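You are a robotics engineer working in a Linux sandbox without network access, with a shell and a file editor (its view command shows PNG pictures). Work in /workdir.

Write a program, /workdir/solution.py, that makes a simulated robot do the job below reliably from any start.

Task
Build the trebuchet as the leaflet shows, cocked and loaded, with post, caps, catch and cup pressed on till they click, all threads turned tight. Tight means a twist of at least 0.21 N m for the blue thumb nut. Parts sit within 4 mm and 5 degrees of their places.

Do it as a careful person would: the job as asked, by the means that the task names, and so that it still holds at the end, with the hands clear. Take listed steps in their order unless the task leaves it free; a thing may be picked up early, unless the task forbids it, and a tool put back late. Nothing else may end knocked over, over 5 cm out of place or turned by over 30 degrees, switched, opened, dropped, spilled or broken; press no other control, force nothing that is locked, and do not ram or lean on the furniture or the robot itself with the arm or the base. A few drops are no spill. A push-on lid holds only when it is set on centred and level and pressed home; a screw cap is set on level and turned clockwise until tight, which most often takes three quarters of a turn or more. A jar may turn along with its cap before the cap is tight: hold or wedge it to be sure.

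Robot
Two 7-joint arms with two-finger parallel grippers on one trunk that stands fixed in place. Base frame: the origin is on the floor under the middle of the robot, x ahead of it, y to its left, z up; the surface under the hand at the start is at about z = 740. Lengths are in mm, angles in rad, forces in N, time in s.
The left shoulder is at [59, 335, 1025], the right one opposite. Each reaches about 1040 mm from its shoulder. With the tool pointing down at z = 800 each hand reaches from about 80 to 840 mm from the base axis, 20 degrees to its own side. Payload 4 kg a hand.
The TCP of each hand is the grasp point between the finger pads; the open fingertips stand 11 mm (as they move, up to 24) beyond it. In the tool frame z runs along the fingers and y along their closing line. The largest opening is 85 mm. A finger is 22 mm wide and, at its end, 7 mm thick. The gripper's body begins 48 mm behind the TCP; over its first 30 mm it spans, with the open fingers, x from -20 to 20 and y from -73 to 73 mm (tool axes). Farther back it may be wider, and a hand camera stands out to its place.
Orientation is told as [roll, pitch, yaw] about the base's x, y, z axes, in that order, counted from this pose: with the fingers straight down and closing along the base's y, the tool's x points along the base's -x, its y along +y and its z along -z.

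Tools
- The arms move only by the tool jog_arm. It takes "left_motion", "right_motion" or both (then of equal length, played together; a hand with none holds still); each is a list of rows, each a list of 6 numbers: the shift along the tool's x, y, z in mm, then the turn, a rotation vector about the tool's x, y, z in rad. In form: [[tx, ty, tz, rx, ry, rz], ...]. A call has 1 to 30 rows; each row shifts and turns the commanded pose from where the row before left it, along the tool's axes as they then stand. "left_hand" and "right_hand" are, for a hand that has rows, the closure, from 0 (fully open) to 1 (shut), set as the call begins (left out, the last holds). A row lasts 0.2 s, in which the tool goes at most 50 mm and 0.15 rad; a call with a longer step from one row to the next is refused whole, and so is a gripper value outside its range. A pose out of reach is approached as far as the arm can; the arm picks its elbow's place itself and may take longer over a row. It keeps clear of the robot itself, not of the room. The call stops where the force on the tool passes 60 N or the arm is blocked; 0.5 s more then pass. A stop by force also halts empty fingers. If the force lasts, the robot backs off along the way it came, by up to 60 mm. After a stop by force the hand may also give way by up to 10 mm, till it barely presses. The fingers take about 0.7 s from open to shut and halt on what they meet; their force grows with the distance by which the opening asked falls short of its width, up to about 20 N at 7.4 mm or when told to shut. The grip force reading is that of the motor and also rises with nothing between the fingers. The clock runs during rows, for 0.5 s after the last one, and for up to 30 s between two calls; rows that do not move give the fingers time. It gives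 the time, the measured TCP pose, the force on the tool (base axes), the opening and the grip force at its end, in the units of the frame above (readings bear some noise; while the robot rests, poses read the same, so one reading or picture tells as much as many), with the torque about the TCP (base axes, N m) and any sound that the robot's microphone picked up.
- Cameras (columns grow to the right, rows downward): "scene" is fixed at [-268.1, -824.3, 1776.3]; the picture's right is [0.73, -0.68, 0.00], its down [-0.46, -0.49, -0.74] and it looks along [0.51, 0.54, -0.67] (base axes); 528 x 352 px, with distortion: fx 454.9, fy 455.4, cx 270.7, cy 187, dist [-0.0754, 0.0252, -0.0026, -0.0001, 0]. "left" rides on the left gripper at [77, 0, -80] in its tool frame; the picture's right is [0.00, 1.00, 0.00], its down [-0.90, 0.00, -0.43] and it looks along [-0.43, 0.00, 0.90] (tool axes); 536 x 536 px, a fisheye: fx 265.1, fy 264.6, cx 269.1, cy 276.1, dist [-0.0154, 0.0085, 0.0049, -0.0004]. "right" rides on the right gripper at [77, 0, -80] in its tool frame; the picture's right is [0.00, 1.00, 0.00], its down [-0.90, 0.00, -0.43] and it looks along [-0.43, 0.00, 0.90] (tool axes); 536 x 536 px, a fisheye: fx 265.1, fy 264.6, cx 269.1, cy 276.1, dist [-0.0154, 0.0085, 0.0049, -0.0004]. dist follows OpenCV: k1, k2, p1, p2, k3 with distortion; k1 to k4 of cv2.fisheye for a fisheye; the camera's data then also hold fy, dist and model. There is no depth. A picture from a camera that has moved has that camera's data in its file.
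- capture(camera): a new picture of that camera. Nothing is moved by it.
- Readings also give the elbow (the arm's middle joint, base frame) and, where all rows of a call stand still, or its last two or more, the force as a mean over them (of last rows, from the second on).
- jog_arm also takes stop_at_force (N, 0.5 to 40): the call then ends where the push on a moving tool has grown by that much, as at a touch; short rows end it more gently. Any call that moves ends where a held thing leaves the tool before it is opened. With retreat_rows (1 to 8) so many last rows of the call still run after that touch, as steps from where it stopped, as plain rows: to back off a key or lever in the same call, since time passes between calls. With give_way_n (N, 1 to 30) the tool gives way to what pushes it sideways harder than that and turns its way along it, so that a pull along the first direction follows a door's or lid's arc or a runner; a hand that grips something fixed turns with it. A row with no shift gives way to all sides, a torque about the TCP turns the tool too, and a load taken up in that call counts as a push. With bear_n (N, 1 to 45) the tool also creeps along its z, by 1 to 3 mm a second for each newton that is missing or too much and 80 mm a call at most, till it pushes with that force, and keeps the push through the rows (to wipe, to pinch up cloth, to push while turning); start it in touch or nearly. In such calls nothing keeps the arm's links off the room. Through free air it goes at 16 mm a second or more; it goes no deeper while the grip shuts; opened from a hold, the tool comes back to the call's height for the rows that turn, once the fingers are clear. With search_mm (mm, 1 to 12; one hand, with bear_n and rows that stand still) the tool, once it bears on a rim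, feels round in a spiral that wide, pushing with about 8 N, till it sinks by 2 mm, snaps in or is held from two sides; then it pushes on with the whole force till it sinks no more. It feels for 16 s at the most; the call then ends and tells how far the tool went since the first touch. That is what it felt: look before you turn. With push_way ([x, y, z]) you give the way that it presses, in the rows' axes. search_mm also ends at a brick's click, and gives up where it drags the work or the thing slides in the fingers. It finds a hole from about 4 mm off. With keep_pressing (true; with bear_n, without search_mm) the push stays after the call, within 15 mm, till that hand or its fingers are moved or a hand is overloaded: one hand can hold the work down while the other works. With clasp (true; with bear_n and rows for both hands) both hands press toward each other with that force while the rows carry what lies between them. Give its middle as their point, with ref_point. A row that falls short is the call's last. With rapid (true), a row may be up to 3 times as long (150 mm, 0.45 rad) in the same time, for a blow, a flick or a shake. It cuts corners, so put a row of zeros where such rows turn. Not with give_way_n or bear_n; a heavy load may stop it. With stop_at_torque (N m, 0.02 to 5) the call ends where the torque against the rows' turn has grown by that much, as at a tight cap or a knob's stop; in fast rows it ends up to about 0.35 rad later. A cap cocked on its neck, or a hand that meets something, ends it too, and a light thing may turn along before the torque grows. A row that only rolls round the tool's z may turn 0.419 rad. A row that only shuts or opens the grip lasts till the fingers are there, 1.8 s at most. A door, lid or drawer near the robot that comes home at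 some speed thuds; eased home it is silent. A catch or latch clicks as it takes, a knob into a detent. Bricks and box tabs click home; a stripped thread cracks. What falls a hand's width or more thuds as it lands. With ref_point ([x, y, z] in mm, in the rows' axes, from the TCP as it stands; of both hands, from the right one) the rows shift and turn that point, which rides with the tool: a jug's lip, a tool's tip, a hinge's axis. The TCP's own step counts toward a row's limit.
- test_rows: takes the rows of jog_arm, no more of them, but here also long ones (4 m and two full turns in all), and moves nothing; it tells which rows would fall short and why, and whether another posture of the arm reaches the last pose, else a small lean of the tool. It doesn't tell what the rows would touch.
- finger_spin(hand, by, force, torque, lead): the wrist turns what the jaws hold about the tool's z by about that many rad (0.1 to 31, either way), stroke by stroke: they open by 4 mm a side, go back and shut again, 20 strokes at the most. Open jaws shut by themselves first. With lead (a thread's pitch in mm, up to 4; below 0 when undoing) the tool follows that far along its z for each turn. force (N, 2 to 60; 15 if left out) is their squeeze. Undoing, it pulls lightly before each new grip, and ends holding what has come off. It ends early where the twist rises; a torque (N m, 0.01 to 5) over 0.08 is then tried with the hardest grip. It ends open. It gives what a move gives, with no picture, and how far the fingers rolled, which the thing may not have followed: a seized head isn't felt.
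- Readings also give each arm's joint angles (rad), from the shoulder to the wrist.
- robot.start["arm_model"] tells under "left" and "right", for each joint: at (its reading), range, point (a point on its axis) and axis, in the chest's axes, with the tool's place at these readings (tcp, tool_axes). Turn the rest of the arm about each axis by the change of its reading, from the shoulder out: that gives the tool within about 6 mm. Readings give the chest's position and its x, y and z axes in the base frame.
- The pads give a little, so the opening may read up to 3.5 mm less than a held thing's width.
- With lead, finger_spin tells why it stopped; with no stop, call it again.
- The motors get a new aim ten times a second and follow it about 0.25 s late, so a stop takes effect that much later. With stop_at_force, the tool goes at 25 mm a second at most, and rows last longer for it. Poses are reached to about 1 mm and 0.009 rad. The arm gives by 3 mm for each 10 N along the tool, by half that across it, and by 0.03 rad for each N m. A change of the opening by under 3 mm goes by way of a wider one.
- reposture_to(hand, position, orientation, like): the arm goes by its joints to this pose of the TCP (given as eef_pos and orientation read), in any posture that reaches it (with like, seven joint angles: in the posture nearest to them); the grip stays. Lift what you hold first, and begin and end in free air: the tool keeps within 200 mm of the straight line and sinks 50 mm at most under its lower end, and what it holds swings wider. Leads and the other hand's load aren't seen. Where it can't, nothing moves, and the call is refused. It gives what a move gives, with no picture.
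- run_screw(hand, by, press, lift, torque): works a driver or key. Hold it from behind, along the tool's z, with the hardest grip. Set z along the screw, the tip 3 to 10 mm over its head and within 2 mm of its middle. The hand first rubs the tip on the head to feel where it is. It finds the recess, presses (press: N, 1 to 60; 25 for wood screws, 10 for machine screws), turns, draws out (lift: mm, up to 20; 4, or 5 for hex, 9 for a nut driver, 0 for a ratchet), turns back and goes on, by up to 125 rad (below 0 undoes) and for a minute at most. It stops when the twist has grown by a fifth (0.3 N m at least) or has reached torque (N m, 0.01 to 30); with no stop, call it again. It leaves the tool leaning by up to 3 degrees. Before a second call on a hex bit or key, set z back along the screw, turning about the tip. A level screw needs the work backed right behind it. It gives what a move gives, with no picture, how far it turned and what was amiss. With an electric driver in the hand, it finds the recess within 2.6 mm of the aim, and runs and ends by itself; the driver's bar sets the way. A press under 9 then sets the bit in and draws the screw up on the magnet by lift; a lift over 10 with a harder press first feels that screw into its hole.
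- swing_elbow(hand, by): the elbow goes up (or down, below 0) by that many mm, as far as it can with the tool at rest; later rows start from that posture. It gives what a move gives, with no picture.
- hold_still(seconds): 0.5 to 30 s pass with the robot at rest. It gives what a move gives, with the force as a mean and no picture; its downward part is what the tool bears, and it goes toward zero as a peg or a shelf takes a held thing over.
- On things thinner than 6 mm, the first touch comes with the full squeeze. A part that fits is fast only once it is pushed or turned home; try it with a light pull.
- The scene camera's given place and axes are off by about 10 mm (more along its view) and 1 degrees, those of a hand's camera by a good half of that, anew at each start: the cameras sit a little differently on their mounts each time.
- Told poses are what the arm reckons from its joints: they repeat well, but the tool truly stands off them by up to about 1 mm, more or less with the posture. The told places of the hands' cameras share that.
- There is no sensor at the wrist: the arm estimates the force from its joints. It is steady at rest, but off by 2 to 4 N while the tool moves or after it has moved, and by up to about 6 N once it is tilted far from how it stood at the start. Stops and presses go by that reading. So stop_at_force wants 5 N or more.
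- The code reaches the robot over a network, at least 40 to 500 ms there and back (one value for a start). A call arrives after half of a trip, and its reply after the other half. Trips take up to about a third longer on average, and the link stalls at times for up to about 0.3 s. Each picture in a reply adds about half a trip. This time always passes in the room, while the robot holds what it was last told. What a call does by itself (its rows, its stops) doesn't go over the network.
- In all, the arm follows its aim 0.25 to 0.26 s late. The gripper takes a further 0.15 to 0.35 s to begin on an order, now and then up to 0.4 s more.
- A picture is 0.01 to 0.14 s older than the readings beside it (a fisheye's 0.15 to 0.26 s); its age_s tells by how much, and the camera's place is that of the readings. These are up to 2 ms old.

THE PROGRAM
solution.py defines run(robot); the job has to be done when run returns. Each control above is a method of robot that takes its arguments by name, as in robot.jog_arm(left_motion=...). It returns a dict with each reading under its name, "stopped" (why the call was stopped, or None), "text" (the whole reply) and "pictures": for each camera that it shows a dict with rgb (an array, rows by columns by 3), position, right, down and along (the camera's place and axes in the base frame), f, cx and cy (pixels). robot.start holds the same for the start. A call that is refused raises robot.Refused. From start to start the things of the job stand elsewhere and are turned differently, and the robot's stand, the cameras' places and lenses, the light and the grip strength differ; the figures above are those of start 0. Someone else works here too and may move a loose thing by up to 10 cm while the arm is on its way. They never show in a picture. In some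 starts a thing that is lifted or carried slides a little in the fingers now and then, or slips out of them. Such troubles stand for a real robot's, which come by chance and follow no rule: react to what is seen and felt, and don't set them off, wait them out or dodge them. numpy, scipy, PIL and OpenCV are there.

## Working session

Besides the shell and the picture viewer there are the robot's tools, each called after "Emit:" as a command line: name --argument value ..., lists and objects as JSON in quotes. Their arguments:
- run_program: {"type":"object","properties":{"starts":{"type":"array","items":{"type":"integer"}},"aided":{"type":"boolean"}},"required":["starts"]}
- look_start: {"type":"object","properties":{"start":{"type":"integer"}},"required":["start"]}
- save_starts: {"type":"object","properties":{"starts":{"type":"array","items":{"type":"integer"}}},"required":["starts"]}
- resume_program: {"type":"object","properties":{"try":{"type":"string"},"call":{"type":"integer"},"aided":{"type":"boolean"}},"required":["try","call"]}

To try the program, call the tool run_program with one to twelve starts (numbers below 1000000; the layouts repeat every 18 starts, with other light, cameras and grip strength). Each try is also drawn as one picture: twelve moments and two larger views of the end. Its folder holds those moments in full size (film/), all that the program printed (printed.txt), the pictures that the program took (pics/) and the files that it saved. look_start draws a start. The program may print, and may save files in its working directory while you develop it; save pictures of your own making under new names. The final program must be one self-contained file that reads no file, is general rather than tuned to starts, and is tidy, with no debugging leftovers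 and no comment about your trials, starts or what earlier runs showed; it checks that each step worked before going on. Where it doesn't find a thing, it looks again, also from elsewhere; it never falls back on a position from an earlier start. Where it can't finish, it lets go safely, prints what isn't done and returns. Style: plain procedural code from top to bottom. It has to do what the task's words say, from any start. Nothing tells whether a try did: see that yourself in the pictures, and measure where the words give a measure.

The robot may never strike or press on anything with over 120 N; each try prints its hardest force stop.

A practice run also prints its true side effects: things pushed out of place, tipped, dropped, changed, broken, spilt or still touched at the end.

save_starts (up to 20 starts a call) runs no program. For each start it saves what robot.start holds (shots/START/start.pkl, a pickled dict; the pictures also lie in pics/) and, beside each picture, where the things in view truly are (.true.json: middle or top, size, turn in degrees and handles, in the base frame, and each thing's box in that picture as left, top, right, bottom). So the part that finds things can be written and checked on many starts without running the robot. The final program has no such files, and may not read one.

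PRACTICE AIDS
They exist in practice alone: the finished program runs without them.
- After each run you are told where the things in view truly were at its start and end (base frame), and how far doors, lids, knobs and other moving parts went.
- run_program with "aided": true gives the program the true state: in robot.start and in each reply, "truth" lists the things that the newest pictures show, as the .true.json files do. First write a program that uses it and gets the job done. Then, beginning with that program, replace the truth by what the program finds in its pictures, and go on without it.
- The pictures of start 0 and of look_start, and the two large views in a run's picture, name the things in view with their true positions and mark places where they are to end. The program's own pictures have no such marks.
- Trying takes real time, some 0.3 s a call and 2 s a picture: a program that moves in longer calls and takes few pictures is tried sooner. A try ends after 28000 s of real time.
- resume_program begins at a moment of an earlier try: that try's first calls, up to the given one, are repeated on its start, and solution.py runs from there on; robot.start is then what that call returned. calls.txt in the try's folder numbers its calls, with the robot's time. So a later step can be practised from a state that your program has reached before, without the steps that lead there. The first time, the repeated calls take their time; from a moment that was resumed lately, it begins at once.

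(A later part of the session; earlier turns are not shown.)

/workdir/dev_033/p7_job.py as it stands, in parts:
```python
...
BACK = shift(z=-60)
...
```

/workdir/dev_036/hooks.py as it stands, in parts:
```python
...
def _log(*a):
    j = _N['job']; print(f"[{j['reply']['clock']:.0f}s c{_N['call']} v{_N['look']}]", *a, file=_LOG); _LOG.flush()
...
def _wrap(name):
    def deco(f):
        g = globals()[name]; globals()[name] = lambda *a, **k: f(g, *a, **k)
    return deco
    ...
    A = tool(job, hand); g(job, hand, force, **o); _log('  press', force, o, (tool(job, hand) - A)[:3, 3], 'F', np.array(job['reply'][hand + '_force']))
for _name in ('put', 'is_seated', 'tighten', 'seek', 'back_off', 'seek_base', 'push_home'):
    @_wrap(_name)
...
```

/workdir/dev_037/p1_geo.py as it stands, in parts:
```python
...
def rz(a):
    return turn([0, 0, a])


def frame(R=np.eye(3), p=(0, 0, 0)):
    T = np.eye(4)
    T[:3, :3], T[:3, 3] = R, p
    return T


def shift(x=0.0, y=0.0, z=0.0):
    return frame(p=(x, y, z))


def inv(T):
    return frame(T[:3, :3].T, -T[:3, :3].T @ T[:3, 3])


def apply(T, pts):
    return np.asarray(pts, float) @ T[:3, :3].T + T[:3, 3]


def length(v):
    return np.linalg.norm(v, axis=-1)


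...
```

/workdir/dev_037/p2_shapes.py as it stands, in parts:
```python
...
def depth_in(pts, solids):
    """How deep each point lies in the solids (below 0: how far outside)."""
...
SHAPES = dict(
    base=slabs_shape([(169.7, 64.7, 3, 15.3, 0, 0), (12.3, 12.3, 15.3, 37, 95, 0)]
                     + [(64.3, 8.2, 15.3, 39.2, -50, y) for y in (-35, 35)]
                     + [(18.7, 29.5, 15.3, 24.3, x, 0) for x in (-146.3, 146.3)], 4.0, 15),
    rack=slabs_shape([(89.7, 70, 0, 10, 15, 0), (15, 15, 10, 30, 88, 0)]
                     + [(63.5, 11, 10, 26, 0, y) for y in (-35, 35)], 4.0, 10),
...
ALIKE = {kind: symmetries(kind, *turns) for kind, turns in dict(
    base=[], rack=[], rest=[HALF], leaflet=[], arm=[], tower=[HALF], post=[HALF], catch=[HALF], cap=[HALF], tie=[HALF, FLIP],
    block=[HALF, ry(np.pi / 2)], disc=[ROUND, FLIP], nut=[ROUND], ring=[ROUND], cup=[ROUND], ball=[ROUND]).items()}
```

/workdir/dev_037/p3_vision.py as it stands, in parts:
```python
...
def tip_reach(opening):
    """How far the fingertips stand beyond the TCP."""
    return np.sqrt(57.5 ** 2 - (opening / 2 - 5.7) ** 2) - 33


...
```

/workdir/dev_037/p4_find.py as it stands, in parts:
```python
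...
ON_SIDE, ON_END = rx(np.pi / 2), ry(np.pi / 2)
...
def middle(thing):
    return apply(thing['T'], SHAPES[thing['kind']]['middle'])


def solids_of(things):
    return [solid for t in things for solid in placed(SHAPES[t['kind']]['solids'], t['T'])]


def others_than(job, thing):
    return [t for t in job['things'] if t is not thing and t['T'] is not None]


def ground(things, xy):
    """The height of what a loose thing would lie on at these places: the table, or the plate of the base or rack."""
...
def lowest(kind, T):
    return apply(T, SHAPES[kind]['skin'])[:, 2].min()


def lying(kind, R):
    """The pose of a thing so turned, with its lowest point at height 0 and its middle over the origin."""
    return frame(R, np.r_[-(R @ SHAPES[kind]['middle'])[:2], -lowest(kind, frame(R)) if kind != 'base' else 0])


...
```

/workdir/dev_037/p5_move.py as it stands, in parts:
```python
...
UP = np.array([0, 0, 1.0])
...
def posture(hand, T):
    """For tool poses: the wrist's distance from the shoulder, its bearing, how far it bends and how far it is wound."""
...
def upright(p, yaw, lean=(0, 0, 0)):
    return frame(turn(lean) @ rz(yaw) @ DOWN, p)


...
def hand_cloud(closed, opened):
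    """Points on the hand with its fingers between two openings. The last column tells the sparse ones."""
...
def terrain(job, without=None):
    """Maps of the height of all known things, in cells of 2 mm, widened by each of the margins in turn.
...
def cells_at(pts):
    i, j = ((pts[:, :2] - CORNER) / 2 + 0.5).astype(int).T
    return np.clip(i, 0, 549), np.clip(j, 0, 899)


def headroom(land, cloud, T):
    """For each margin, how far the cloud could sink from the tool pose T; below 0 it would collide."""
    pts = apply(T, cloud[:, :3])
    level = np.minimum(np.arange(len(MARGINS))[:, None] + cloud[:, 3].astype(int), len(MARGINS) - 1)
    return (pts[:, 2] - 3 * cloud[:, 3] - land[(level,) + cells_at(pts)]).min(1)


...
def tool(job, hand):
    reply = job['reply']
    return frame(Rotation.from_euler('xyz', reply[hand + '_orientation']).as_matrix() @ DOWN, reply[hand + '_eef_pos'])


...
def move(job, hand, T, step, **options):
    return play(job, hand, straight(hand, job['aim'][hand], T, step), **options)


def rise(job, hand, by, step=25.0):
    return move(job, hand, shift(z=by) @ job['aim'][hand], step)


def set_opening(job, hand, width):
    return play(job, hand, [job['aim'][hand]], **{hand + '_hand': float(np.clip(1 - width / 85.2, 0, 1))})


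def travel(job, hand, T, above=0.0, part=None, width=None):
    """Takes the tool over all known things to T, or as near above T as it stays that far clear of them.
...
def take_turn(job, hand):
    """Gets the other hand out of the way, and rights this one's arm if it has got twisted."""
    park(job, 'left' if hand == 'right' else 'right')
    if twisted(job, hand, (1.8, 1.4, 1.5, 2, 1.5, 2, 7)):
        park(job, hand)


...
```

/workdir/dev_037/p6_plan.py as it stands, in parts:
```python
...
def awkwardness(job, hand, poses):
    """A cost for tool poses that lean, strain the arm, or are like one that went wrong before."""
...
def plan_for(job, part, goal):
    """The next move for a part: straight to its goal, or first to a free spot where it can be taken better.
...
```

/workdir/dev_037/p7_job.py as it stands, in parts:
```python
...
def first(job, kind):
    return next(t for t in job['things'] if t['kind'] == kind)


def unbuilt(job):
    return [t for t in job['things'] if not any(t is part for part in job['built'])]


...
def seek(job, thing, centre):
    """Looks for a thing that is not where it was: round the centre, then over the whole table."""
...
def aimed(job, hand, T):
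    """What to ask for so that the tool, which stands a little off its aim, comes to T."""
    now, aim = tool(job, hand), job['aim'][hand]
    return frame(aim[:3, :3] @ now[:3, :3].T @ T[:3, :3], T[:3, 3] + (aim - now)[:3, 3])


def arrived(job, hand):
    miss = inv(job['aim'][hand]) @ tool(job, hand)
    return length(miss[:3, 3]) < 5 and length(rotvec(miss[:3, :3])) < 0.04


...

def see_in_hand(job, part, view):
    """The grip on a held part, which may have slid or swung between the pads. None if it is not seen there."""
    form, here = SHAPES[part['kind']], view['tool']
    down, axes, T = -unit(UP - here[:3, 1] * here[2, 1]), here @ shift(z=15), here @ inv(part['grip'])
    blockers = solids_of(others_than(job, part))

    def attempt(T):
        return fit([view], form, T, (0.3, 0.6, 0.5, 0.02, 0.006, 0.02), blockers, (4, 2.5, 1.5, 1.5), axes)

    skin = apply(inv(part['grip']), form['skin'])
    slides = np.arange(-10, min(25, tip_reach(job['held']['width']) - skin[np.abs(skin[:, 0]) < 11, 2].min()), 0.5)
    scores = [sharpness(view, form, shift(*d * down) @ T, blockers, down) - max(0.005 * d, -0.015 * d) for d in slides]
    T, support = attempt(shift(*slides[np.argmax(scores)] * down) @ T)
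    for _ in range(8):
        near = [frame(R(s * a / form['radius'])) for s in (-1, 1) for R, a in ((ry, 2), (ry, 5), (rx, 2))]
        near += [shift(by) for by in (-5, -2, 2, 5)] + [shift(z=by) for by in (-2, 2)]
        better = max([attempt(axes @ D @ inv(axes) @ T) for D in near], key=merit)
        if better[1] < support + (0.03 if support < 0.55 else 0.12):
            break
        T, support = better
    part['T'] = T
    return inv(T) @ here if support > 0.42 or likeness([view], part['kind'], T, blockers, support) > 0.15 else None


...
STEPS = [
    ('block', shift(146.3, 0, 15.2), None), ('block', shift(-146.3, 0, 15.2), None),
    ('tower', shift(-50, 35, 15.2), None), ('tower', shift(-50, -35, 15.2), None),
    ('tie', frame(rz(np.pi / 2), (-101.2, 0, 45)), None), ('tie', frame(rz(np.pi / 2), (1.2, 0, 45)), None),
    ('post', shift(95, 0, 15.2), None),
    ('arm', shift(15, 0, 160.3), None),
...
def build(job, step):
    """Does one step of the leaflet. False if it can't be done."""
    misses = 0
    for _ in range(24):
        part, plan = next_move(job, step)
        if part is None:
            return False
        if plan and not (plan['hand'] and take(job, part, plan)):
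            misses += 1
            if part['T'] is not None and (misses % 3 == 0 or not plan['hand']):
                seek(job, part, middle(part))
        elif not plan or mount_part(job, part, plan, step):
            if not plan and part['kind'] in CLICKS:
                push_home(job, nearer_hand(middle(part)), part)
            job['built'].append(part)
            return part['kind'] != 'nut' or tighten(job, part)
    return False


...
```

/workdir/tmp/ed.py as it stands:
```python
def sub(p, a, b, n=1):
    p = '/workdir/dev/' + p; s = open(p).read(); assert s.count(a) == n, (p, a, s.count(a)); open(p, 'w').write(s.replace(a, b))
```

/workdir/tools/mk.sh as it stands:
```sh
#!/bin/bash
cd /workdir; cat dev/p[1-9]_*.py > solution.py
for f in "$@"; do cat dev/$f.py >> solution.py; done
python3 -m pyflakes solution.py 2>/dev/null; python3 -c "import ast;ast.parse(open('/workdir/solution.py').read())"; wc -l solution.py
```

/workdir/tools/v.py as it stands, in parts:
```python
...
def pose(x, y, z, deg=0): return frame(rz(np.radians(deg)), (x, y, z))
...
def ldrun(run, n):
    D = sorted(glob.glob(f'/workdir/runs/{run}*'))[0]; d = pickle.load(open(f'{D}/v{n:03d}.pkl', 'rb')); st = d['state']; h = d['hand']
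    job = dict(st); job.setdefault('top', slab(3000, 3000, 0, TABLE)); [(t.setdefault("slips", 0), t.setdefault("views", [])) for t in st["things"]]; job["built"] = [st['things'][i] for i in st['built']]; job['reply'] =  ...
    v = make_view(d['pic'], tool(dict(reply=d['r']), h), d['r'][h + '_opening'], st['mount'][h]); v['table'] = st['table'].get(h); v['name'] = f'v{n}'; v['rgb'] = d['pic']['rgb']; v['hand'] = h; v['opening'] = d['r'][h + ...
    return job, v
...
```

```bash
cd /workdir && cat dev/t_drop.py; cat tools/v.py | head -50; cat tools/mkres.py; cat dev/resume.py | head -30; tools/odd.sh '038*' 130 | grep -v start141 | grep -E "==|thud|left the tool" | head -50
```

```text
# t_drop.py KIND... : planner on parts lying in every rest at random spots, from real run states
exec(open('/workdir/tools/v.py').read())
import re
rng=np.random.default_rng(int(os.environ.get('SEED',0)))
runs=sorted(glob.glob('/workdir/runs/030*'))
for kind in sys.argv[1:]:
  for ri,R in enumerate([np.eye(3)]+LOOKS[kind][1]):
    if ri==0 and kind!='arm': continue
    for rep in range(int(os.environ.get('REPS',3))):
        d=runs[rng.integers(len(runs))]
        m=[re.search(r' v(\d+)\]',l) for l in open(d+'/log.txt') if f'TAKE {kind}' in l]
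        if not m: continue
        job,v=ldrun(os.path.basename(d),int(m[0].group(1))+1); job['failed']=dict(left=[],right=[])
        step=STEPS[len(job['built'])]; goal=first(job,'base')['T']@step[1]
        part=min([t for t in unbuilt(job) if t['kind']==kind and t['T'] is not None],key=lambda t:length(middle(t)-v['tool'][:3,3]))
        land=terrain(job,part)
        for _ in range(300):
            f=rng.uniform(0,0.7); p=part['T'][:2,3]*(1-f)+goal[:2,3]*f+rng.normal(0,40+_/3,2)
            T=frame(rz(rng.uniform(0,6.28)),(*p,740))@lying(kind,R)
            if land[(1,)+cells_at(apply(T,SHAPES[kind]['skin']))].max()<742: break
        else: print(kind,'no spot'); continue
        part['T']=T; out=[]; t0=time.time()
        for _ in range(5):
            plan=plan_for(job,part,goal)
            if not plan['hand']: out.append('NONE!!!'); break
            P=plan['start']@plan['reach']; Q=plan['goal']@plan['grip']
            out.append(f"{plan['hand'][0]}{plan['cost']:.1f} w{plan['width']:.0f} L{np.degrees(np.arccos(min(1,-P[2,2]))):.0f}/{np.degrees(np.arccos(min(1,-Q[2,2]))):.0f} ->t{np.degrees(tilt(kind,plan['goal'])):.0f}"+('' if plan['final'] else '>>'))
            if plan['final']: break
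            part['T']=plan['goal']; part['detours']+=1
        print(kind,f't{np.degrees(tilt(kind,T)):.0f}',ri,d[-2:],p.round(),f'{time.time()-t0:.0f}s','; '.join(out),flush=True)
import sys, pickle, time, glob, os
for _p in sorted(glob.glob('/workdir/dev/p[1-9]_*.py')): exec(compile(open(_p).read(), _p, 'exec'))
np.set_printoptions(precision=2, suppress=True, linewidth=170)
def ld(path, mount=None):
    d = pickle.load(open(path, 'rb')); h = d['hand']
    v = make_view(d['pic'], tool(dict(reply=d['r']), h), d['r'][h + '_opening'], MOUNT if mount is None else mount[h]); v['name'] = os.path.basename(path)[:-4]; v['rgb'] = d['pic']['rgb']; v['hand'] = h; v['opening'] = d['r'][h + '_opening']; return v
def survey_set(s):
    D = glob.glob(f'/workdir/runs/006_start{s}')[0]
    return [ld(f'{D}/{h}{n}.pkl') for h in 'lr' for n in 's01234'], pickle.load(open(D + '/truth.pkl', 'rb'))
def pose(x, y, z, deg=0): return frame(rz(np.radians(deg)), (x, y, z))
def yawof(T): return np.degrees(np.arctan2(T[1, 0], T[0, 0]))
def stack(ims, cols):
    h = max(i.shape[0] for i in ims); w = max(i.shape[1] for i in ims)
    ims = [cv2.copyMakeBorder(i, 0, h - i.shape[0] + 2, 0, w - i.shape[1] + 2, cv2.BORDER_CONSTANT) for i in ims]
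    while len(ims) % cols: ims.append(ims[0] * 0)
    return np.vstack([np.hstack(ims[i:i + cols]) for i in range(0, len(ims), cols)])
def draw(view, items, size=500, half=None, label=None, centre=None):
    U, W = [np.zeros((0, 2))], [np.zeros(0)]
    for form, T, oth in items:
        pts, slope, off, w = measure(view, form, T, list(oth) + (view['fingers'] if len(form['solids']) > 1 or form['radius'] > 3 else []), 1.5); U.append(pixels(view, pts)); W.append((np.abs(off) < 0.75) * w)
    U = np.vstack(U); W = np.concatenate(W)
    c = np.array(centre) if centre is not None else (np.round((U.min(0) + U.max(0)) / 2).astype(int) if len(U) and half != 268 else np.array([268, 268]))
    h = half or (int((U.max(0) - U.min(0)).max() / 2 + 12) if len(U) else 268); s = size / 2 / h
    im = cv2.copyMakeBorder(view['soft'][..., ::-1], 400, 400, 400, 400, cv2.BORDER_CONSTANT)[400 + c[1] - h:400 + c[1] + h, 400 + c[0] - h:400 + c[0] + h]
    im = cv2.resize((255 * (im.clip(0, 255) / 255.) ** 0.75).astype(np.uint8), (size, size), interpolation=cv2.INTER_CUBIC)
    for u, w in zip(U, W):
        q = (u - c + h + 0.5) * s - 0.5; cv2.circle(im, (int(q[0] * 8), int(q[1] * 8)), 6, (0, 255, 0) if w > 0.4 else (0, 0, 255), -1, cv2.LINE_AA, 3)
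    im = im[::-1, ::-1].copy(); cv2.putText(im, label or view.get('name', ''), (5, 18), 0, 0.55, (0, 255, 255), 2); return im
KIND = {'ballast block': ('block', 15), 'tower frame': ('tower', 80), 'cross tie': ('tie', 4.5), 'throwing arm': ('arm', 26.5), 'counterweight disc': ('disc', 4.5), 'contest ball': ('ball', 26), 'bearing cap': ('cap', 7.4), 'catch post': ('post', 77.3), 'arm catch': ('catch', 14.3), 'blue thumb nut': ('nut', 7), 'throwing cup': ('cup', 14), 'trebuchet base': ('base', 19.4)}
def true_things(truth):
    out = []
    for t in truth:
        k, hh = KIND[t['name']]; z = t['centre'][2] - hh
        out.append((k, pose(*t['centre'][:2], 740 if abs(z - 740) < 2 else z, t['yaw'])))
    return out
PAL = np.array([(40,0,60),(200,150,110),(170,170,170),(30,30,30),(60,130,100),(200,240,255),(70,130,190),(0,220,0),(255,0,200),(0,0,255),(0,130,255),(0,255,255),(255,0,0)], np.uint8)
def cal_set(s):
    V, truth = survey_set(s); cal = pickle.load(open('/workdir/dev/cal6.pkl', 'rb'))
    for h in ('left', 'right'):
        W = [v for v in V if v['hand'] == h]
        for v in W: v['cam'] = v['tool'] @ cal[s][0][h]
        t = table_colour(W)
        for v in W: v['table'] = t
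    return V, truth, cal[s][1]
def survey2(s):
    D = sorted(glob.glob(f'/workdir/runs/02[4-9]_start{s}'))[0]
    return [ld(f'{D}/{h}{n}.pkl') for h in 'lr' for n in 's0123456'], pickle.load(open(D + '/truth.pkl', 'rb'))
def showm(m): return np.r_[m[:3, 3] - MOUNT[:3, 3], np.degrees(rotvec(m[:3, :3] @ MOUNT[:3, :3].T))]
def calset(s):
    V, truth = survey2(s); B = [T for k, T in true_things(truth) if k == 'base'][0]
# mkres.py RUN VIEW : writes dev/resume.py that restores the state dumped with that view
import sys, glob, pickle, base64, zlib
D = sorted(glob.glob(f'/workdir/runs/{sys.argv[1]}*'))[0]; d = pickle.load(open(f'{D}/v{int(sys.argv[2]):03d}.pkl', 'rb'))
open('/workdir/dev/resume.py', 'w').write(f'''
import base64, zlib
_ST = pickle.loads(zlib.decompress(base64.b64decode({base64.b64encode(zlib.compress(pickle.dumps(d['state']))).decode()!r})))
def survey(job):
    _N['job'] = job; _N['look'] = 200
    for k in ('things', 'mount', 'table', 'hull', 'failed'): job[k] = _ST[k]
    job['built'] = [job['things'][i] for i in _ST['built']]
    return True
@_wrap('build')
def _(g, job, step):
    return True if [i for i, s in enumerate(STEPS) if s is step][0] < len(job['built']) else g(job, step)
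''')
print(d['call'], len(d['state']['built']))

import base64, zlib
_ST = pickle.loads(zlib.decompress(base64.b64decode('eJy9WAlcjFsfbpmmVNaiJCNScksXkUvue94WWVKWuFfaTTPN3Kblm6VsaRClhqK3IipEkbITyXtmspMWlVuWhKKNUZYWo753ZuR+t3spfd93z+8385vzzHPOec7z/t9zzv/wSfEJIxRkJRQzEZC5DGaALwdzx0ykVZIfM8AHE5BWeXNomEBxGSYYEcDzD1pj7kkNZNPM/XksLtObzfZegwk0Pdk0amAAh8vmUblYHCZQkTExgWqAj5wShzkobMFsFVdhEdhSzMRB0YHkQNqKMdQFKj7cNUE0aSMl+k/Ytkj5/8oCxdmYk5PTgi6iyL4cFLjYqm22fErb+Ed7FTFg4PPwXGCnGNzBfW9mNVrn3c39OLqsZAMaJMeh3Wcex3N/vvmL0kuMFreOu3y60NE45zzWWHFpRO2NzDiinUTaeZcYyGwwiEAVvlneAIyQIVD1oXEDeWwOMSuBCofFDJL+4hGuMUgCVRbNm86icTEGmTGAoSmdN2PQn2c9gphH/LOxvnrtYrBtYrmKo+JheFVNMZDErkUYj6+hW1K2ouVhx1QJHNyOV5XxPN6VPKjL+YDb/W6nr2H8izDjLjlySuxzXDzWQbzfsBXx2lEhm4cfvf2nvWP6Ng/GKAcFhv4X5SS2N9WvF9kaY24lGGungsiSV09mSsRgkF+HadpyA5B7z6u5JHkTao9dfErgcOTBF9eNCF7a6PxBMGMkeKbFOJ1bTEOhzriYmnRdoJxalO6VYwATo2zapbJdbxyd49hH+3vIVuEGhtDYvehuaJWHwxWqPGxOyMJmSd5BShzUWMNHqZ/DxvJz2NBlYfP80srFnvRZpl7C4bKwqbv0sUYaNkvy2j6HTTvfs3Bh0vfpFpB82cwg7Ftyezbv2eGCAmONy7Wvv+DuiJO9KKMYnBJBFmUeWdhd78GHNalkw6T0VX2S+z32PsphDpxgUwd3DfC8rNtVDFHDS08jBz+H9mvpx3nZfPTkebUHBhOfwxS9+azpemdhWoTeu4iN9WBDwskwUfVSNF9iTGNFFUMfswedu+FrIMz3sVNZfRFWGI2nuD77PnsZ0/8bZ4s/zN51p+oPZw/ss2O3PCiGwyb/GNn1jox213vwoWZW7s2MpO9ylhQUyOltmXA/5hZT4loN6s3CEo/xG2He1J2uHRRDMO3hysUL9MPRIevAPgIHjKioXVLeI9GwUzOsi5E6Tf+WBjEbvZ+e9KMVSxuu04s6E21mAAzD53VI45Zyv2GMXv/eN2Vvtn8vqk8scivKXsYCZ8xvct4Soy2c/bqxIEcbbh5BVZnrGY5mKZsHEDjkzMFvpxO8udE1agkpRrCz9Vpo6RkXId2y8LJ3vBFUuJyQq1mlDRJNVFqlqi1c3S1XbOnn4kbr1ewyA8UXO+a5w5EXeOkSQt4rN9Y6D/NnyBilDHed6HD0re3sNAIHj9uU6mMI3uhct1SFEn14K+b+2eLmFcIPrpQi1Xv6oILpjj29+hQhcaTbixjozIzRsOif2cT2y2L1ItvM9uLuVmKY5U2mmk8m+4Ja6PdCi2SCFCE1MaLqENRdjsNu3ltBsEg8QxvJaDpiVq/sJYQhiwfmSibg2+ofHr24UhvvlmMJMh+HUPoXI1ReUC+qbx/ednq6dMM6VTzWhC2AJi/VTF3SGnCOAhpaVx2O8qZQjAgcNGbFynjvXEkpJ/lPEC2rteRNl0KExUP9bx//rQFZDCbFZlGqcasBzbIVueDmsUy1fu4kVG8uldGL7nR+6q3SXxuB8fyB0/JSq6FR9kYvrxHP8amGl+1XkNeiWQVaUhyoDzgg4wkv5FupSoqQvQu9jjM3eaOn3s9pPb2oArHsUPSOg9X4a6d2me47zdwh0/r5RlK9e3N72e5hmfMd7sDJXoH+ibZieJHrz9BtKcIFS1rr7l/fin7wCZLioENZzpt2b7xFRVc6roSMX799rB8qhu1unaM24wkeLafezCjGk9o6ZaqHa5tP7+ux6ftVWwhUSRt0xJAbdjx3/dxCCPEq1rjdFfisdSso80VrUV0eLsXBVWc5b7VWDG0DuwwfePaMJmPUIjTz2IlQ88GleJcq//iSE5W4mqJEplpbdLZpXD9Vc5m0XlSnaJrtrEZzoMS1PmJclRia+i7/dCjnd6TlbGLxJ61Q9N6xMikOXkZlxEp5SodS0+dceIswY0a1/r6Ug1ptTtu4deRb/BlUfy+6WYVEh9XKVPO3JwLt/5tqv8RxWmrl1WCK201joxmN8MjzkIy4908R6suKRb+uCEbd7AulOAgPHy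PjzWjyr5rhW4Y32ne2HZhlhx7N27RnVMZuvGaza/yTtBpk53J5XJfpOFQP66fqAF5vSzZNYXe2dJSnyYEapRNswHWtyZ7kpMN46hDrofcUgtFPC2apEzi0tUqU8W6YhBla7ClAdN2nHawT8oWY7+FGkHkYcaGHigJ2F+CImfxcp33tifH7/h2jVVaxAns9R38tjdF1CAvSPfT1NKakapvApxr9ahqTtEda/skD06Qf3kpH/nIgyvpX+IpZR5uQA56SsOG5+aC73oMPwjNfzTFNHinsi9L/hbPhP6y+E9P1dWejz99hiHy4/6Cz2UcSlSXdqSdRaC2zDZObPeF9vyO+OuaVsGfPPcf6zP+Cd/enRsU9JnkM+h5nST5MDrUXYzftTS6SGrFo9YZ51vesgM/hMppy7H2cku38IaJ2DcrZtcaPwOGZyXKe/xTr01mFFbjrgqVT3l0NEa5tO6izZPt9ZGio4hyDkgokYu9HmbFvFvFFkn5mrH2Qbe2yUPJJmqmFNHxYf+4XCGf/oE35uRQ3mvvzOS+vzWjE0Oh2AgfnNzjKeMaMJdHbeSLEnbS50qGKLfTM2FKnPKsUSfIIjrPYLMIzreU731C9qSuU+3mo64NsAauO10kMM7duxBOVB87Q1FEjZd/dImT1waHrb5uFoaGVpVUEDhYz6mU8i4OF7GiVnciepOCdwjK+sMh1n7pdYREe4fhuV+r5WFxJSR7GnErLac39vR9gBvj2Invv/ixMKkdXFEM+ONgZdI4uKKJH5+Mv/OdnKx3ahNoPLFckcHi25IiM53Z8ptP6BdXIY92gU5WstcKa7emuhSn5yNUNF/X05lfj7HB5kFTEM/K/ez2mESsGj8niSq+0HIY6DCHq/oG8AC4mu99i0ejcbybhkU4uj6A6DXTc8IjyK2yCnYl7Ft6tegjP2S3cxdvrjA7n3KpsIbSdC3ow60boMrBpdYWk1NAPOFs0pMTjg4RVyxmOP7VR4Y9mQ6JqiXZWS0qD6IVN4HS5kv68rcuEfZmLQIXN9GV8W6frQprRePZ6UB6JF76rbIKm0Q/FlOMP4Q1HxtS8X5zRuNyl+icIne9PJ5uOS9gIuviK1+7N8IAu7pMyTMJHCicaFl1QIweDtw4rkbRsQudwl2aTB03g+oHg6zNfOPdJJ0+gwvVexaJJrWU8+6taZaKiJVCiT/vjio+h83cXfJqHzh+1eV1fYkN2f2Uje5r1f99bG8E1bt1v41R3y0Y35qWNXAWJwZPmS39poUZ8lCJkrdAq4wV2/laZ+TmWlnYsTRdbjecGdt5hxOk3tc72SkKSbV7+aVv18rE2seSTtnNUyVeX0dttVdLJV61VJ9gNfHT5iuy5kOneTBbNRz5fd4xR747xiNSY6f81B/4jX5t0pEPS8BqUFzjfbX0SD94wh7CGs4vBFdIxfHFlGLprbFlFoBcGlMqPpOgSO5X4N2TLs498oE6J/XWMhZdwYsIZiSK3GCytU836BH0hs3zyjgNNr+GAwZGZQ3R29O0d+RtX/1C4Mzl1acKaOpg70p4ZkFzz551nPxftxj/z/vy/wfqvRMwb+Y4WG9snhTye+b8B4tBQsQ==')))
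def survey(job):
    _N['job'] = job; _N['look'] = 200
    for k in ('things', 'mount', 'table', 'hull', 'failed'): job[k] = _ST[k]
    job['built'] = [job['things'][i] for i in _ST['built']]
    return True
@_wrap('build')
def _(g, job, step):
    return True if [i for i, s in enumerate(STEPS) if s is step][0] < len(job['built']) else g(job, step)
== 038_start136
== 038_start137
== 038_start138
== 038_start139
[138s c58 v16] > jog_arm {} stopped in row 8 (right hand): the held thing left the tool; the commanded pose is now the measured on
== 038_start140
[388s c191 v42] > jog_arm {} heard: thud | stopped in row 18 (right hand): the held thing left the tool; the commanded pose is now
== 038_start142
== 038_start143
== 038_start144
== 038_start145
[459s c186 v40] > jog_arm {} stopped in row 11 (right hand): the held thing left the tool; the commanded pose is now the measured 
[853s c357 v73] > jog_arm {} stopped in row 11 (right hand): the held thing left the tool; the commanded pose is now the measured 
== 038_start146
== 038_start147
```

```bash
cd /workdir && cat tmp/ed.py
python3 - <<'EOF'
import sys; sys.path.insert(0, 'tmp')
from ed import sub
sub('p7_job.py', '''def see_in_hand(job, part, view):''', '''def plan_drag(job, part):
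    """For a low part: a hand, its pose with the shut fingertips on the part, and a shift that gives the part more room."""
    land, solids, cloud = terrain(job, part), solids_of(others_than(job, part)), hand_cloud(0, 0)
    skin = apply(part['T'], SHAPES[part['kind']]['skin'][::5])
    room = cv2.distanceTransform((land[0] < skin[:, 2].min() + 4).astype(np.uint8), cv2.DIST_L2, 3)
    ways = [rz(a) @ X * 35 for a in np.arange(16) * np.pi / 8]
    ways = [w for w in ways if depth_in(np.vstack([skin + t * w + 2 * UP for t in (0.3, 0.6, 1)]), solids).max() < 1.5]
    if not ways or np.ptp(skin[:, 2]) > 35:
        return None
    way = max(ways, key=lambda w: np.minimum(room[cells_at(skin + w)], 20).mean())
    top = skin[np.argmax(skin[:, 2] - 0.2 * length(skin - middle(part) - 0.1 * way))]
    leans = [np.zeros(3)] + [rz(a) @ X * lean for lean in (0.4, 0.75) for a in np.arange(8) * np.pi / 4]
    poses = [upright(top, yaw, lean) @ shift(z=-tip_reach(0)) for lean in leans for yaw in np.arange(16) * np.pi / 8]
    poses = np.array([shift(z=top[2] - apply(T, cloud[:, :3])[:, 2].min()) @ T for T in poses])
    for cost, hand, i in sorted((cost, hand, i) for hand in SIDE for i, cost in enumerate(awkwardness(job, hand, poses))):
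        ends = [poses[i], shift(*way) @ poses[i]]
        swept = np.vstack([apply(T @ shift(z=z), cloud[:, :3]) for T in ends for z in (0, -30)])
        if cost < 9 and all(headroom(land, cloud, T @ BACK)[2] > 0 for T in ends) and depth_in(swept, solids).max() < -2:
            return hand, poses[i], way
    return None


def drag(job, part):
    """Slides a part that no grip can reach toward the open, with the shut fingertips pressed lightly on it."""
    hand, T, way = plan_drag(job, part) or (None, None, None)
    if hand:
        take_turn(job, hand)
        if travel(job, hand, T @ BACK, width=0) and arrived(job, hand):
            move(job, hand, shift(z=-3) @ aimed(job, hand, T), 4, stop_at_force=6)
            T = job['aim'][hand] = tool(job, hand)
            move(job, hand, shift(*way) @ T, 2, bear_n=6, push_way=(-T[2, :3]).tolist())
            rise(job, hand, 6)
            move(job, hand, job['aim'][hand] @ BACK, 12)


def see_in_hand(job, part, view):''')
sub('p7_job.py', '''            misses += 1
            if part['T']''', '''            misses += 1
            if not plan['hand'] and misses > 1:
                drag(job, part)
            if part['T']''')
sub('hooks.py', "'seek_base', 'push_home'):", "'seek_base', 'push_home', 'drag'):")
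EOF
cat > tmp/t_drag.py <<'EOF'
exec(open('/workdir/tools/v.py').read())
job, v = ldrun('038_start141', 46)
part = [t for t in unbuilt(job) if t['kind'] == 'tie'][0]
part['T'] = pose(530, 29.2, 740, 81)
t0 = time.time(); r = plan_drag(job, part); print(r, time.time() - t0, len(hand_cloud(0,0)))
part['T'] = shift(*r[2]) @ part['T']; p = plan_for(job, part, first(job,'base')['T'] @ STEPS[5][1]); print(p['cost'], p['hand'])
EOF
python3 tmp/t_drag.py; grep -n "def ldrun" -A14 tools/v.py
```

```text
def sub(p, a, b, n=1):
    p = '/workdir/dev/' + p; s = open(p).read(); assert s.count(a) == n, (p, a, s.count(a)); open(p, 'w').write(s.replace(a, b))
('left', array([[ -1.  ,   0.  ,   0.  , 526.05],
       [  0.  ,   1.  ,   0.  ,  30.53],
       [  0.  ,   0.  ,  -1.  , 773.55],
       [  0.  ,   0.  ,   0.  ,   1.  ]]), array([-35.,   0.,   0.])) 0.176161527633667 1463
4.880794670380801 right
74:def ldrun(run, n):
75-    D = sorted(glob.glob(f'/workdir/runs/{run}*'))[0]; d = pickle.load(open(f'{D}/v{n:03d}.pkl', 'rb')); st = d['state']; h = d['hand']
76-    job = dict(st); job.setdefault('top', slab(3000, 3000, 0, TABLE)); [(t.setdefault("slips", 0), t.setdefault("views", [])) for t in st["things"]]; job["built"] = [st['things'][i] for i in st['built']]; job['reply'] = d['r']; job['truth'] = d['truth']; job['call'] = d['call']
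77-    v = make_view(d['pic'], tool(dict(reply=d['r']), h), d['r'][h + '_opening'], st['mount'][h]); v['table'] = st['table'].get(h); v['name'] = f'v{n}'; v['rgb'] = d['pic']['rgb']; v['hand'] = h; v['opening'] = d['r'][h + '_opening']
78-    return job, v
79-def terr(job, kind, T):
80-    c = apply(T, SHAPES[kind]['middle']); tr = [t for t in job['truth'] if KIND.get(t['name'], ('',))[0] == kind]
81-    return c - min(tr, key=lambda t: length(t['centre'] - c))['centre'] if tr else None
82-def held(job, v):
83-    c = [t for t in job['things'] if 'grip' in t and not any(t is b for b in job['built'])]
84-    return c[0] if len(c) == 1 else min(c, key=lambda t: abs(len(t['kind'])))
```

```bash
cd /workdir && python3 tools/mkres.py 038_start141 46 && cat >> dev/resume.py <<'EOF'
_B = build
def build(job, step):
    if len(job['built']) == 5 and step is STEPS[5]:
        p = [t for t in unbuilt(job) if t['kind'] == 'tie'][0]; seek(job, p, np.array([530, 30, 745.]))
    return False if step is STEPS[6] else _B(job, step)
EOF
sed -i "s/'hull', 'failed'): job/'hull', 'failed', 'top'): job/" dev/resume.py tools/mkres.py; tools/mk.sh hooks resume; sed -n 200,212p runs/038_start141/calls.txt
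```

```text
211 5
1826 solution.py
200 404.8 s jog_arm
201 405.9 s hold_still
202 406.0 s capture
203 410.9 s jog_arm
204 412.0 s hold_still
205 412.1 s capture
206 422.2 s jog_arm
207 423.0 s jog_arm
208 426.9 s jog_arm
209 430.7 s jog_arm
210 431.8 s hold_still
211 431.9 s capture
212 436.4 s jog_arm
```

Emit:
resume_program --try "038_start141" --call 205 --aided true

```text
start 141: the program ran to its end; ended at 559 s after 69 calls; force stops 0; side effects: none; picture: runs/039_start141/film.png
truly, at the start (base frame, mm): trebuchet base middle [611.0, -82.0, 759.0], turned -89.0 degrees; ballast block middle [797.0, -451.0, 755.0], turned 173.0 degrees; ballast block middle [519.0, -444.0, 755.0], turned -152.0 degrees; tower frame middle [591.0, 278.0, 830.0], turned -80.0 degrees; tower frame middle [660.0, 290.0, 830.0], turned -80.0 degrees; cross tie middle [502.0, 381.0, 744.0], turned 109.0 degrees; cross tie middle [483.0, 107.0, 744.0], turned 121.0 degrees; throwing arm middle [747.0, -45.0, 779.0], turned -88.0 degrees; counterweight disc middle [772.0, -293.0, 744.0], turned 143.0 degrees; counterweight disc middle [590.0, -328.0, 744.0], turned -131.0 degrees; counterweight disc middle [666.0, -303.0, 744.0], turned 13.0 degrees; contest ball middle [508.0, -298.0, 766.0], turned -93.0 degrees; bearing cap middle [439.0, 345.0, 747.0], turned 179.0 degrees; bearing cap middle [461.0, 191.0, 747.0], turned -105.0 degrees; catch post middle [623.0, 124.0, 817.0], turned 85.0 degrees; arm catch middle [440.0, 262.0, 754.0], turned 145.0 degrees
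truly, at the end (base frame, mm): trebuchet base middle [611.0, -82.0, 759.0], turned -89.0 degrees; ballast block middle [609.0, 64.0, 770.0], turned -89.0 degrees; ballast block middle [613.0, -229.0, 770.0], turned 91.0 degrees; tower frame middle [645.0, -32.0, 835.0], turned 90.0 degrees; tower frame middle [575.0, -33.0, 835.0], turned -89.0 degrees; cross tie middle [610.0, 19.0, 789.0], turned 1.0 degrees; cross tie middle [610.0, -84.0, 789.0], turned 0.0 degrees; throwing arm middle [747.0, -45.0, 779.0], turned -88.0 degrees; counterweight disc middle [772.0, -293.0, 744.0], turned 143.0 degrees; counterweight disc middle [590.0, -328.0, 744.0], turned -131.0 degrees; counterweight disc middle [666.0, -303.0, 744.0], turned 13.0 degrees; contest ball middle [508.0, -298.0, 766.0], turned -93.0 degrees; bearing cap middle [439.0, 345.0, 747.0], turned 179.0 degrees; bearing cap middle [461.0, 191.0, 747.0], turned -105.0 degrees; catch post middle [623.0, 124.0, 817.0], turned 85.0 degrees; arm catch middle [440.0, 262.0, 754.0], turned 145.0 degrees
Not done: post, arm, catch, cap, cap, disc, disc, disc, nut, cup, ball
real 489 cpu 25 sim 559.4 looks 215
```

```bash
cd /workdir && cut -c1-170 runs/039_start141/log.txt
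```

```text
[434s c12 v203]   judge tie 3 10 q0.77 [529.7  29.5 740. ] y81 t0.0 err[-0.3  0.5  0.6]
[434s c12 v203]   judge tie 3 10 q0.91 [528.6  29.6 740.4] y81 t7.3 err[-0.8  0.5  1. ]
[434s c12 v203] SEEK None
[458s c23 v206]   judge tie 3 10 q0.76 [529.6  29.5 740. ] y81 t0.0 err[-0.4  0.5  0.6]
[458s c23 v206]   judge tie 3 10 q0.91 [528.7  29.6 740.5] y81 t6.7 err[-0.8  0.5  1. ]
[458s c23 v206] SEEK None
[474s c25 v206]   down free [-0.  0. -2.] r0.3 F [0.3 0.9 0.8]
[481s c28 v206] DRAG None
[486s c33 v207] TRUTH cross tie [498.  28. 744.] 81.0 0
[498s c39 v209]   judge tie 3 10 q0.77 [498.7  28.4 740. ] y81 t0.0 err[0.7 0.4 0.6]
[498s c39 v209]   judge tie 3 10 q0.70 [496.3  28.9 739.6] y81 t13.0 err[-0.7  0.7  0.1]
[498s c39 v209] SEEK None
[498s c39 v209] TAKE tie right cost5.3 w14.0 tips[-6.   0.   1.9] [499.7  34.3 766.4] y81 t0.0 
[517s c44 v210]   judge tie 1 1 q0.95 [498.3  28.3 740. ] y-99 t0.0 err[0.3 0.3 0.6]
[522s c46 v210]   down free [ 0.4 -0.6 -1.3] r0.3 F [ 0.4 -0.1  0.8]
[528s c51 v211]   taken 14.0 [-0.4  0.   0.9]
[535s c54 v212]   inhand s0.69 [-0.6 -0.1 -0.4] [-0.4  0.4  0.1] err[-0.2 -0.   1.3] tilt1
[538s c57 v213]   inhand s0.84 [ 0.2 -0.2 -0.2] [-0.7 -0.4  0.1] err[-0.2 -0.2  0.2] tilt1
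[541s c60 v214]   inhand s0.89 [ 0.3 -0.2 -0.2] [-0.7 -0.1  0. ] err[0.3 0.1 0.3] tilt1
[546s c62 v214]   down free [ 0.1 -0.1  0.5] r0.2 F [3.  1.3 4.1]
[551s c67 v215]   judge tie 1 1 q0.79 [610.2 -83.7 785. ] y-179 t0.1 err[0.2 0.3 0.6]
[551s c67 v215] IS_SEATED True
[559s c69 v215] real built 6
```

```bash
cd /workdir && cat > dev/t_dragmc.py <<'EOF'
exec(open('/workdir/tools/v.py').read())
import re
rng = np.random.default_rng(int(os.environ.get('SEED', 0)))
runs = [d for d in sorted(glob.glob('/workdir/runs/038*')) if '141' not in d]
for kind in sys.argv[1:]:
    for rep in range(int(os.environ.get('REPS', 14))):
        d = runs[rng.integers(len(runs))]
        m = [re.search(r' v(\d+)\]', l) for l in open(d + '/log.txt') if f'TAKE {kind}' in l]
        job, v = ldrun(os.path.basename(d), int(m[-1].group(1)) + 1); job['failed'] = dict(left=[], right=[])
        B = first(job, 'base')['T']; goal = B @ STEPS[len(job['built'])][1]
        part = min([t for t in unbuilt(job) if t['kind'] == kind and t['T'] is not None], key=lambda t: length(middle(t) - v['tool'][:3, 3]))
        sol = solids_of(others_than(job, part)); R = ON_END if kind == 'post' else np.eye(3)
        while True:
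            q = np.array([rng.uniform(-200, 200), rng.uniform(-100, 100), 0]); p = apply(B, q)[:2]
            T = frame(rz(rng.uniform(0, 6.28)), (*p, ground(job['things'], p[None])[0])) @ lying(kind, R)
            if depth_in(apply(T, SHAPES[kind]['skin'][::3]) + 0.5 * UP, sol).max() < 0: break
        part['T'] = T; out = []; t0 = time.time()
        for _ in range(3):
            plan = plan_for(job, part, goal)
            if plan['hand']: out.append(f"plan{plan['cost']:.0f}"); break
            r = plan_drag(job, part)
            if not r: out.append('NONE'); break
            out.append(f"drag L{np.degrees(np.arccos(min(1, -r[1][2, 2]))):.0f} {(r[2] @ B[:3, :3]).round()[:2]}")
            T = shift(*r[2]) @ part['T']; T[2, 3] += ground(job['things'], apply(T, SHAPES[kind]['middle'])[None, :2])[0] - lowest(kind, T); part['T'] = T
        print(kind, d[-3:], q[:2].round(), f'{time.time() - t0:.0f}s', '; '.join(out), flush=True)
EOF
(timeout 520 python3 dev/t_dragmc.py tie disc catch > tmp/mc0.txt 2>&1 & timeout 520 python3 dev/t_dragmc.py cap nut post > tmp/mc1.txt 2>&1; wait); cat tmp/mc0.txt tmp/mc1.txt | grep -v "s plan[0-9]$"; cat tmp/mc0.txt tmp/mc1.txt | awk '{n[$1]++} END{for(k in n) print k, n[k]}'
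```

```text
tie 146 [126. -99.] 4s plan10
tie 144 [ 29. -36.] 10s plan12
tie 142 [-43.  78.] 15s drag L23 [32. 15.]; plan31
tie 139 [-20.  59.] 16s drag L43 [-26.  24.]; drag L23 [32. 15.]; plan14
tie 145 [-1.  6.] 7s drag L23 [35.  0.]; plan5
tie 136 [173. -77.] 4s plan10
tie 142 [172. -92.] 8s plan11
tie 147 [-194.   52.] 6s plan11
tie 147 [178. -75.] 7s plan12
tie 140 [-197.   55.] 5s plan10
disc 136 [54. -1.] 12s drag L43 [  1. -35.]; drag L23 [  1. -35.]; NONE
disc 138 [41. 31.] 6s drag L23 [13. 33.]; plan4
disc 136 [-30.  96.] 2s plan18
disc 143 [26. -3.] 8s drag L43 [ 12. -33.]; drag L23 [ 24. -26.]; plan4
catch 137 [103.  38.] 4s plan22
catch 143 [-128.   50.] 6s drag L23 [-12.  33.]; plan6
cap 136 [59. 23.] 6s NONE
cap 147 [ 75. -22.] 10s drag L23 [ -2. -35.]; plan6
cap 144 [ 38. -32.] 13s drag L23 [ 13. -33.]; NONE
cap 146 [151. -88.] 5s plan10
cap 143 [-20.  59.] 4s NONE
cap 140 [-1.  6.] 5s NONE
nut 138 [ 16. -11.] 6s NONE
nut 142 [-35.  64.] 3s drag L23 [-1. 35.]; plan2
nut 139 [-37.  82.] 3s drag L23 [-1. 35.]; plan2
post 147 [-11.  83.] 9s drag L23 [-31.  15.]; plan14
post 147 [195. -63.] 3s plan10
post 142 [ 78. -34.] 4s plan10
post 147 [58. 22.] 3s plan12
post 138 [-5. -5.] 3s plan13
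post 139 [ 2. 63.] 5s plan13
post 137 [150.  88.] 6s plan13
cap 14
nut 14
catch 14
tie 14
disc 14
post 14
```

```bash
cd /workdir && cat > dev/drop2.py <<'EOF'


_RNG = np.random.default_rng(int(time.time() * 1000) % 2 ** 31)
_DONE = set()
_PICK = {5} | set(_RNG.choice([6, 8, 9, 10, 11, 12, 13, 14, 15], 3, replace=False).tolist())
@_wrap('put')
def _(g, job, part, plan, step=None):
    n = len(job['built'])
    if step is None or n in _DONE or n not in _PICK: return g(job, part, plan, step)
    _DONE.add(n); B, hand, kind = first(job, 'base')['T'], plan['hand'], part['kind']
    s = _RNG.choice([-1, -1, 1])
    if kind == 'tie': q = (_RNG.uniform(-110, 60), s * _RNG.uniform(74, 80), 0); R = rz(_RNG.uniform(-0.1, 0.1))
    elif _RNG.random() < 0.5: q = (_RNG.uniform(35, 65), s * _RNG.uniform(30, 40), 15); R = (inv(B) @ plan['goal'])[:3, :3]
    else: q = (_RNG.uniform(-90, 0), s * _RNG.uniform(62, 84), 0); R = (inv(B) @ plan['goal'])[:3, :3]
    Ts = [B @ frame(R, q) @ S @ part['grip'] for S in ALIKE[kind]]
    T = min(Ts, key=lambda T: awkwardness(job, hand, np.array([shift(z=60) @ T]))[0] + 0.3 * abs(posture(hand, T)[3] - 2.7))
    if not travel(job, hand, T, above=3, part=part): return False
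    _log('DROPTEST', kind, np.array(q), 'from', round(float((tool(job, hand) - T)[2, 3])))
    set_opening(job, hand, plan['width'] + 8); rise(job, hand, 30); set_opening(job, hand, 0)
    return False
EOF
tools/mk.sh hooks drop2
```

```text
1830 solution.py
```

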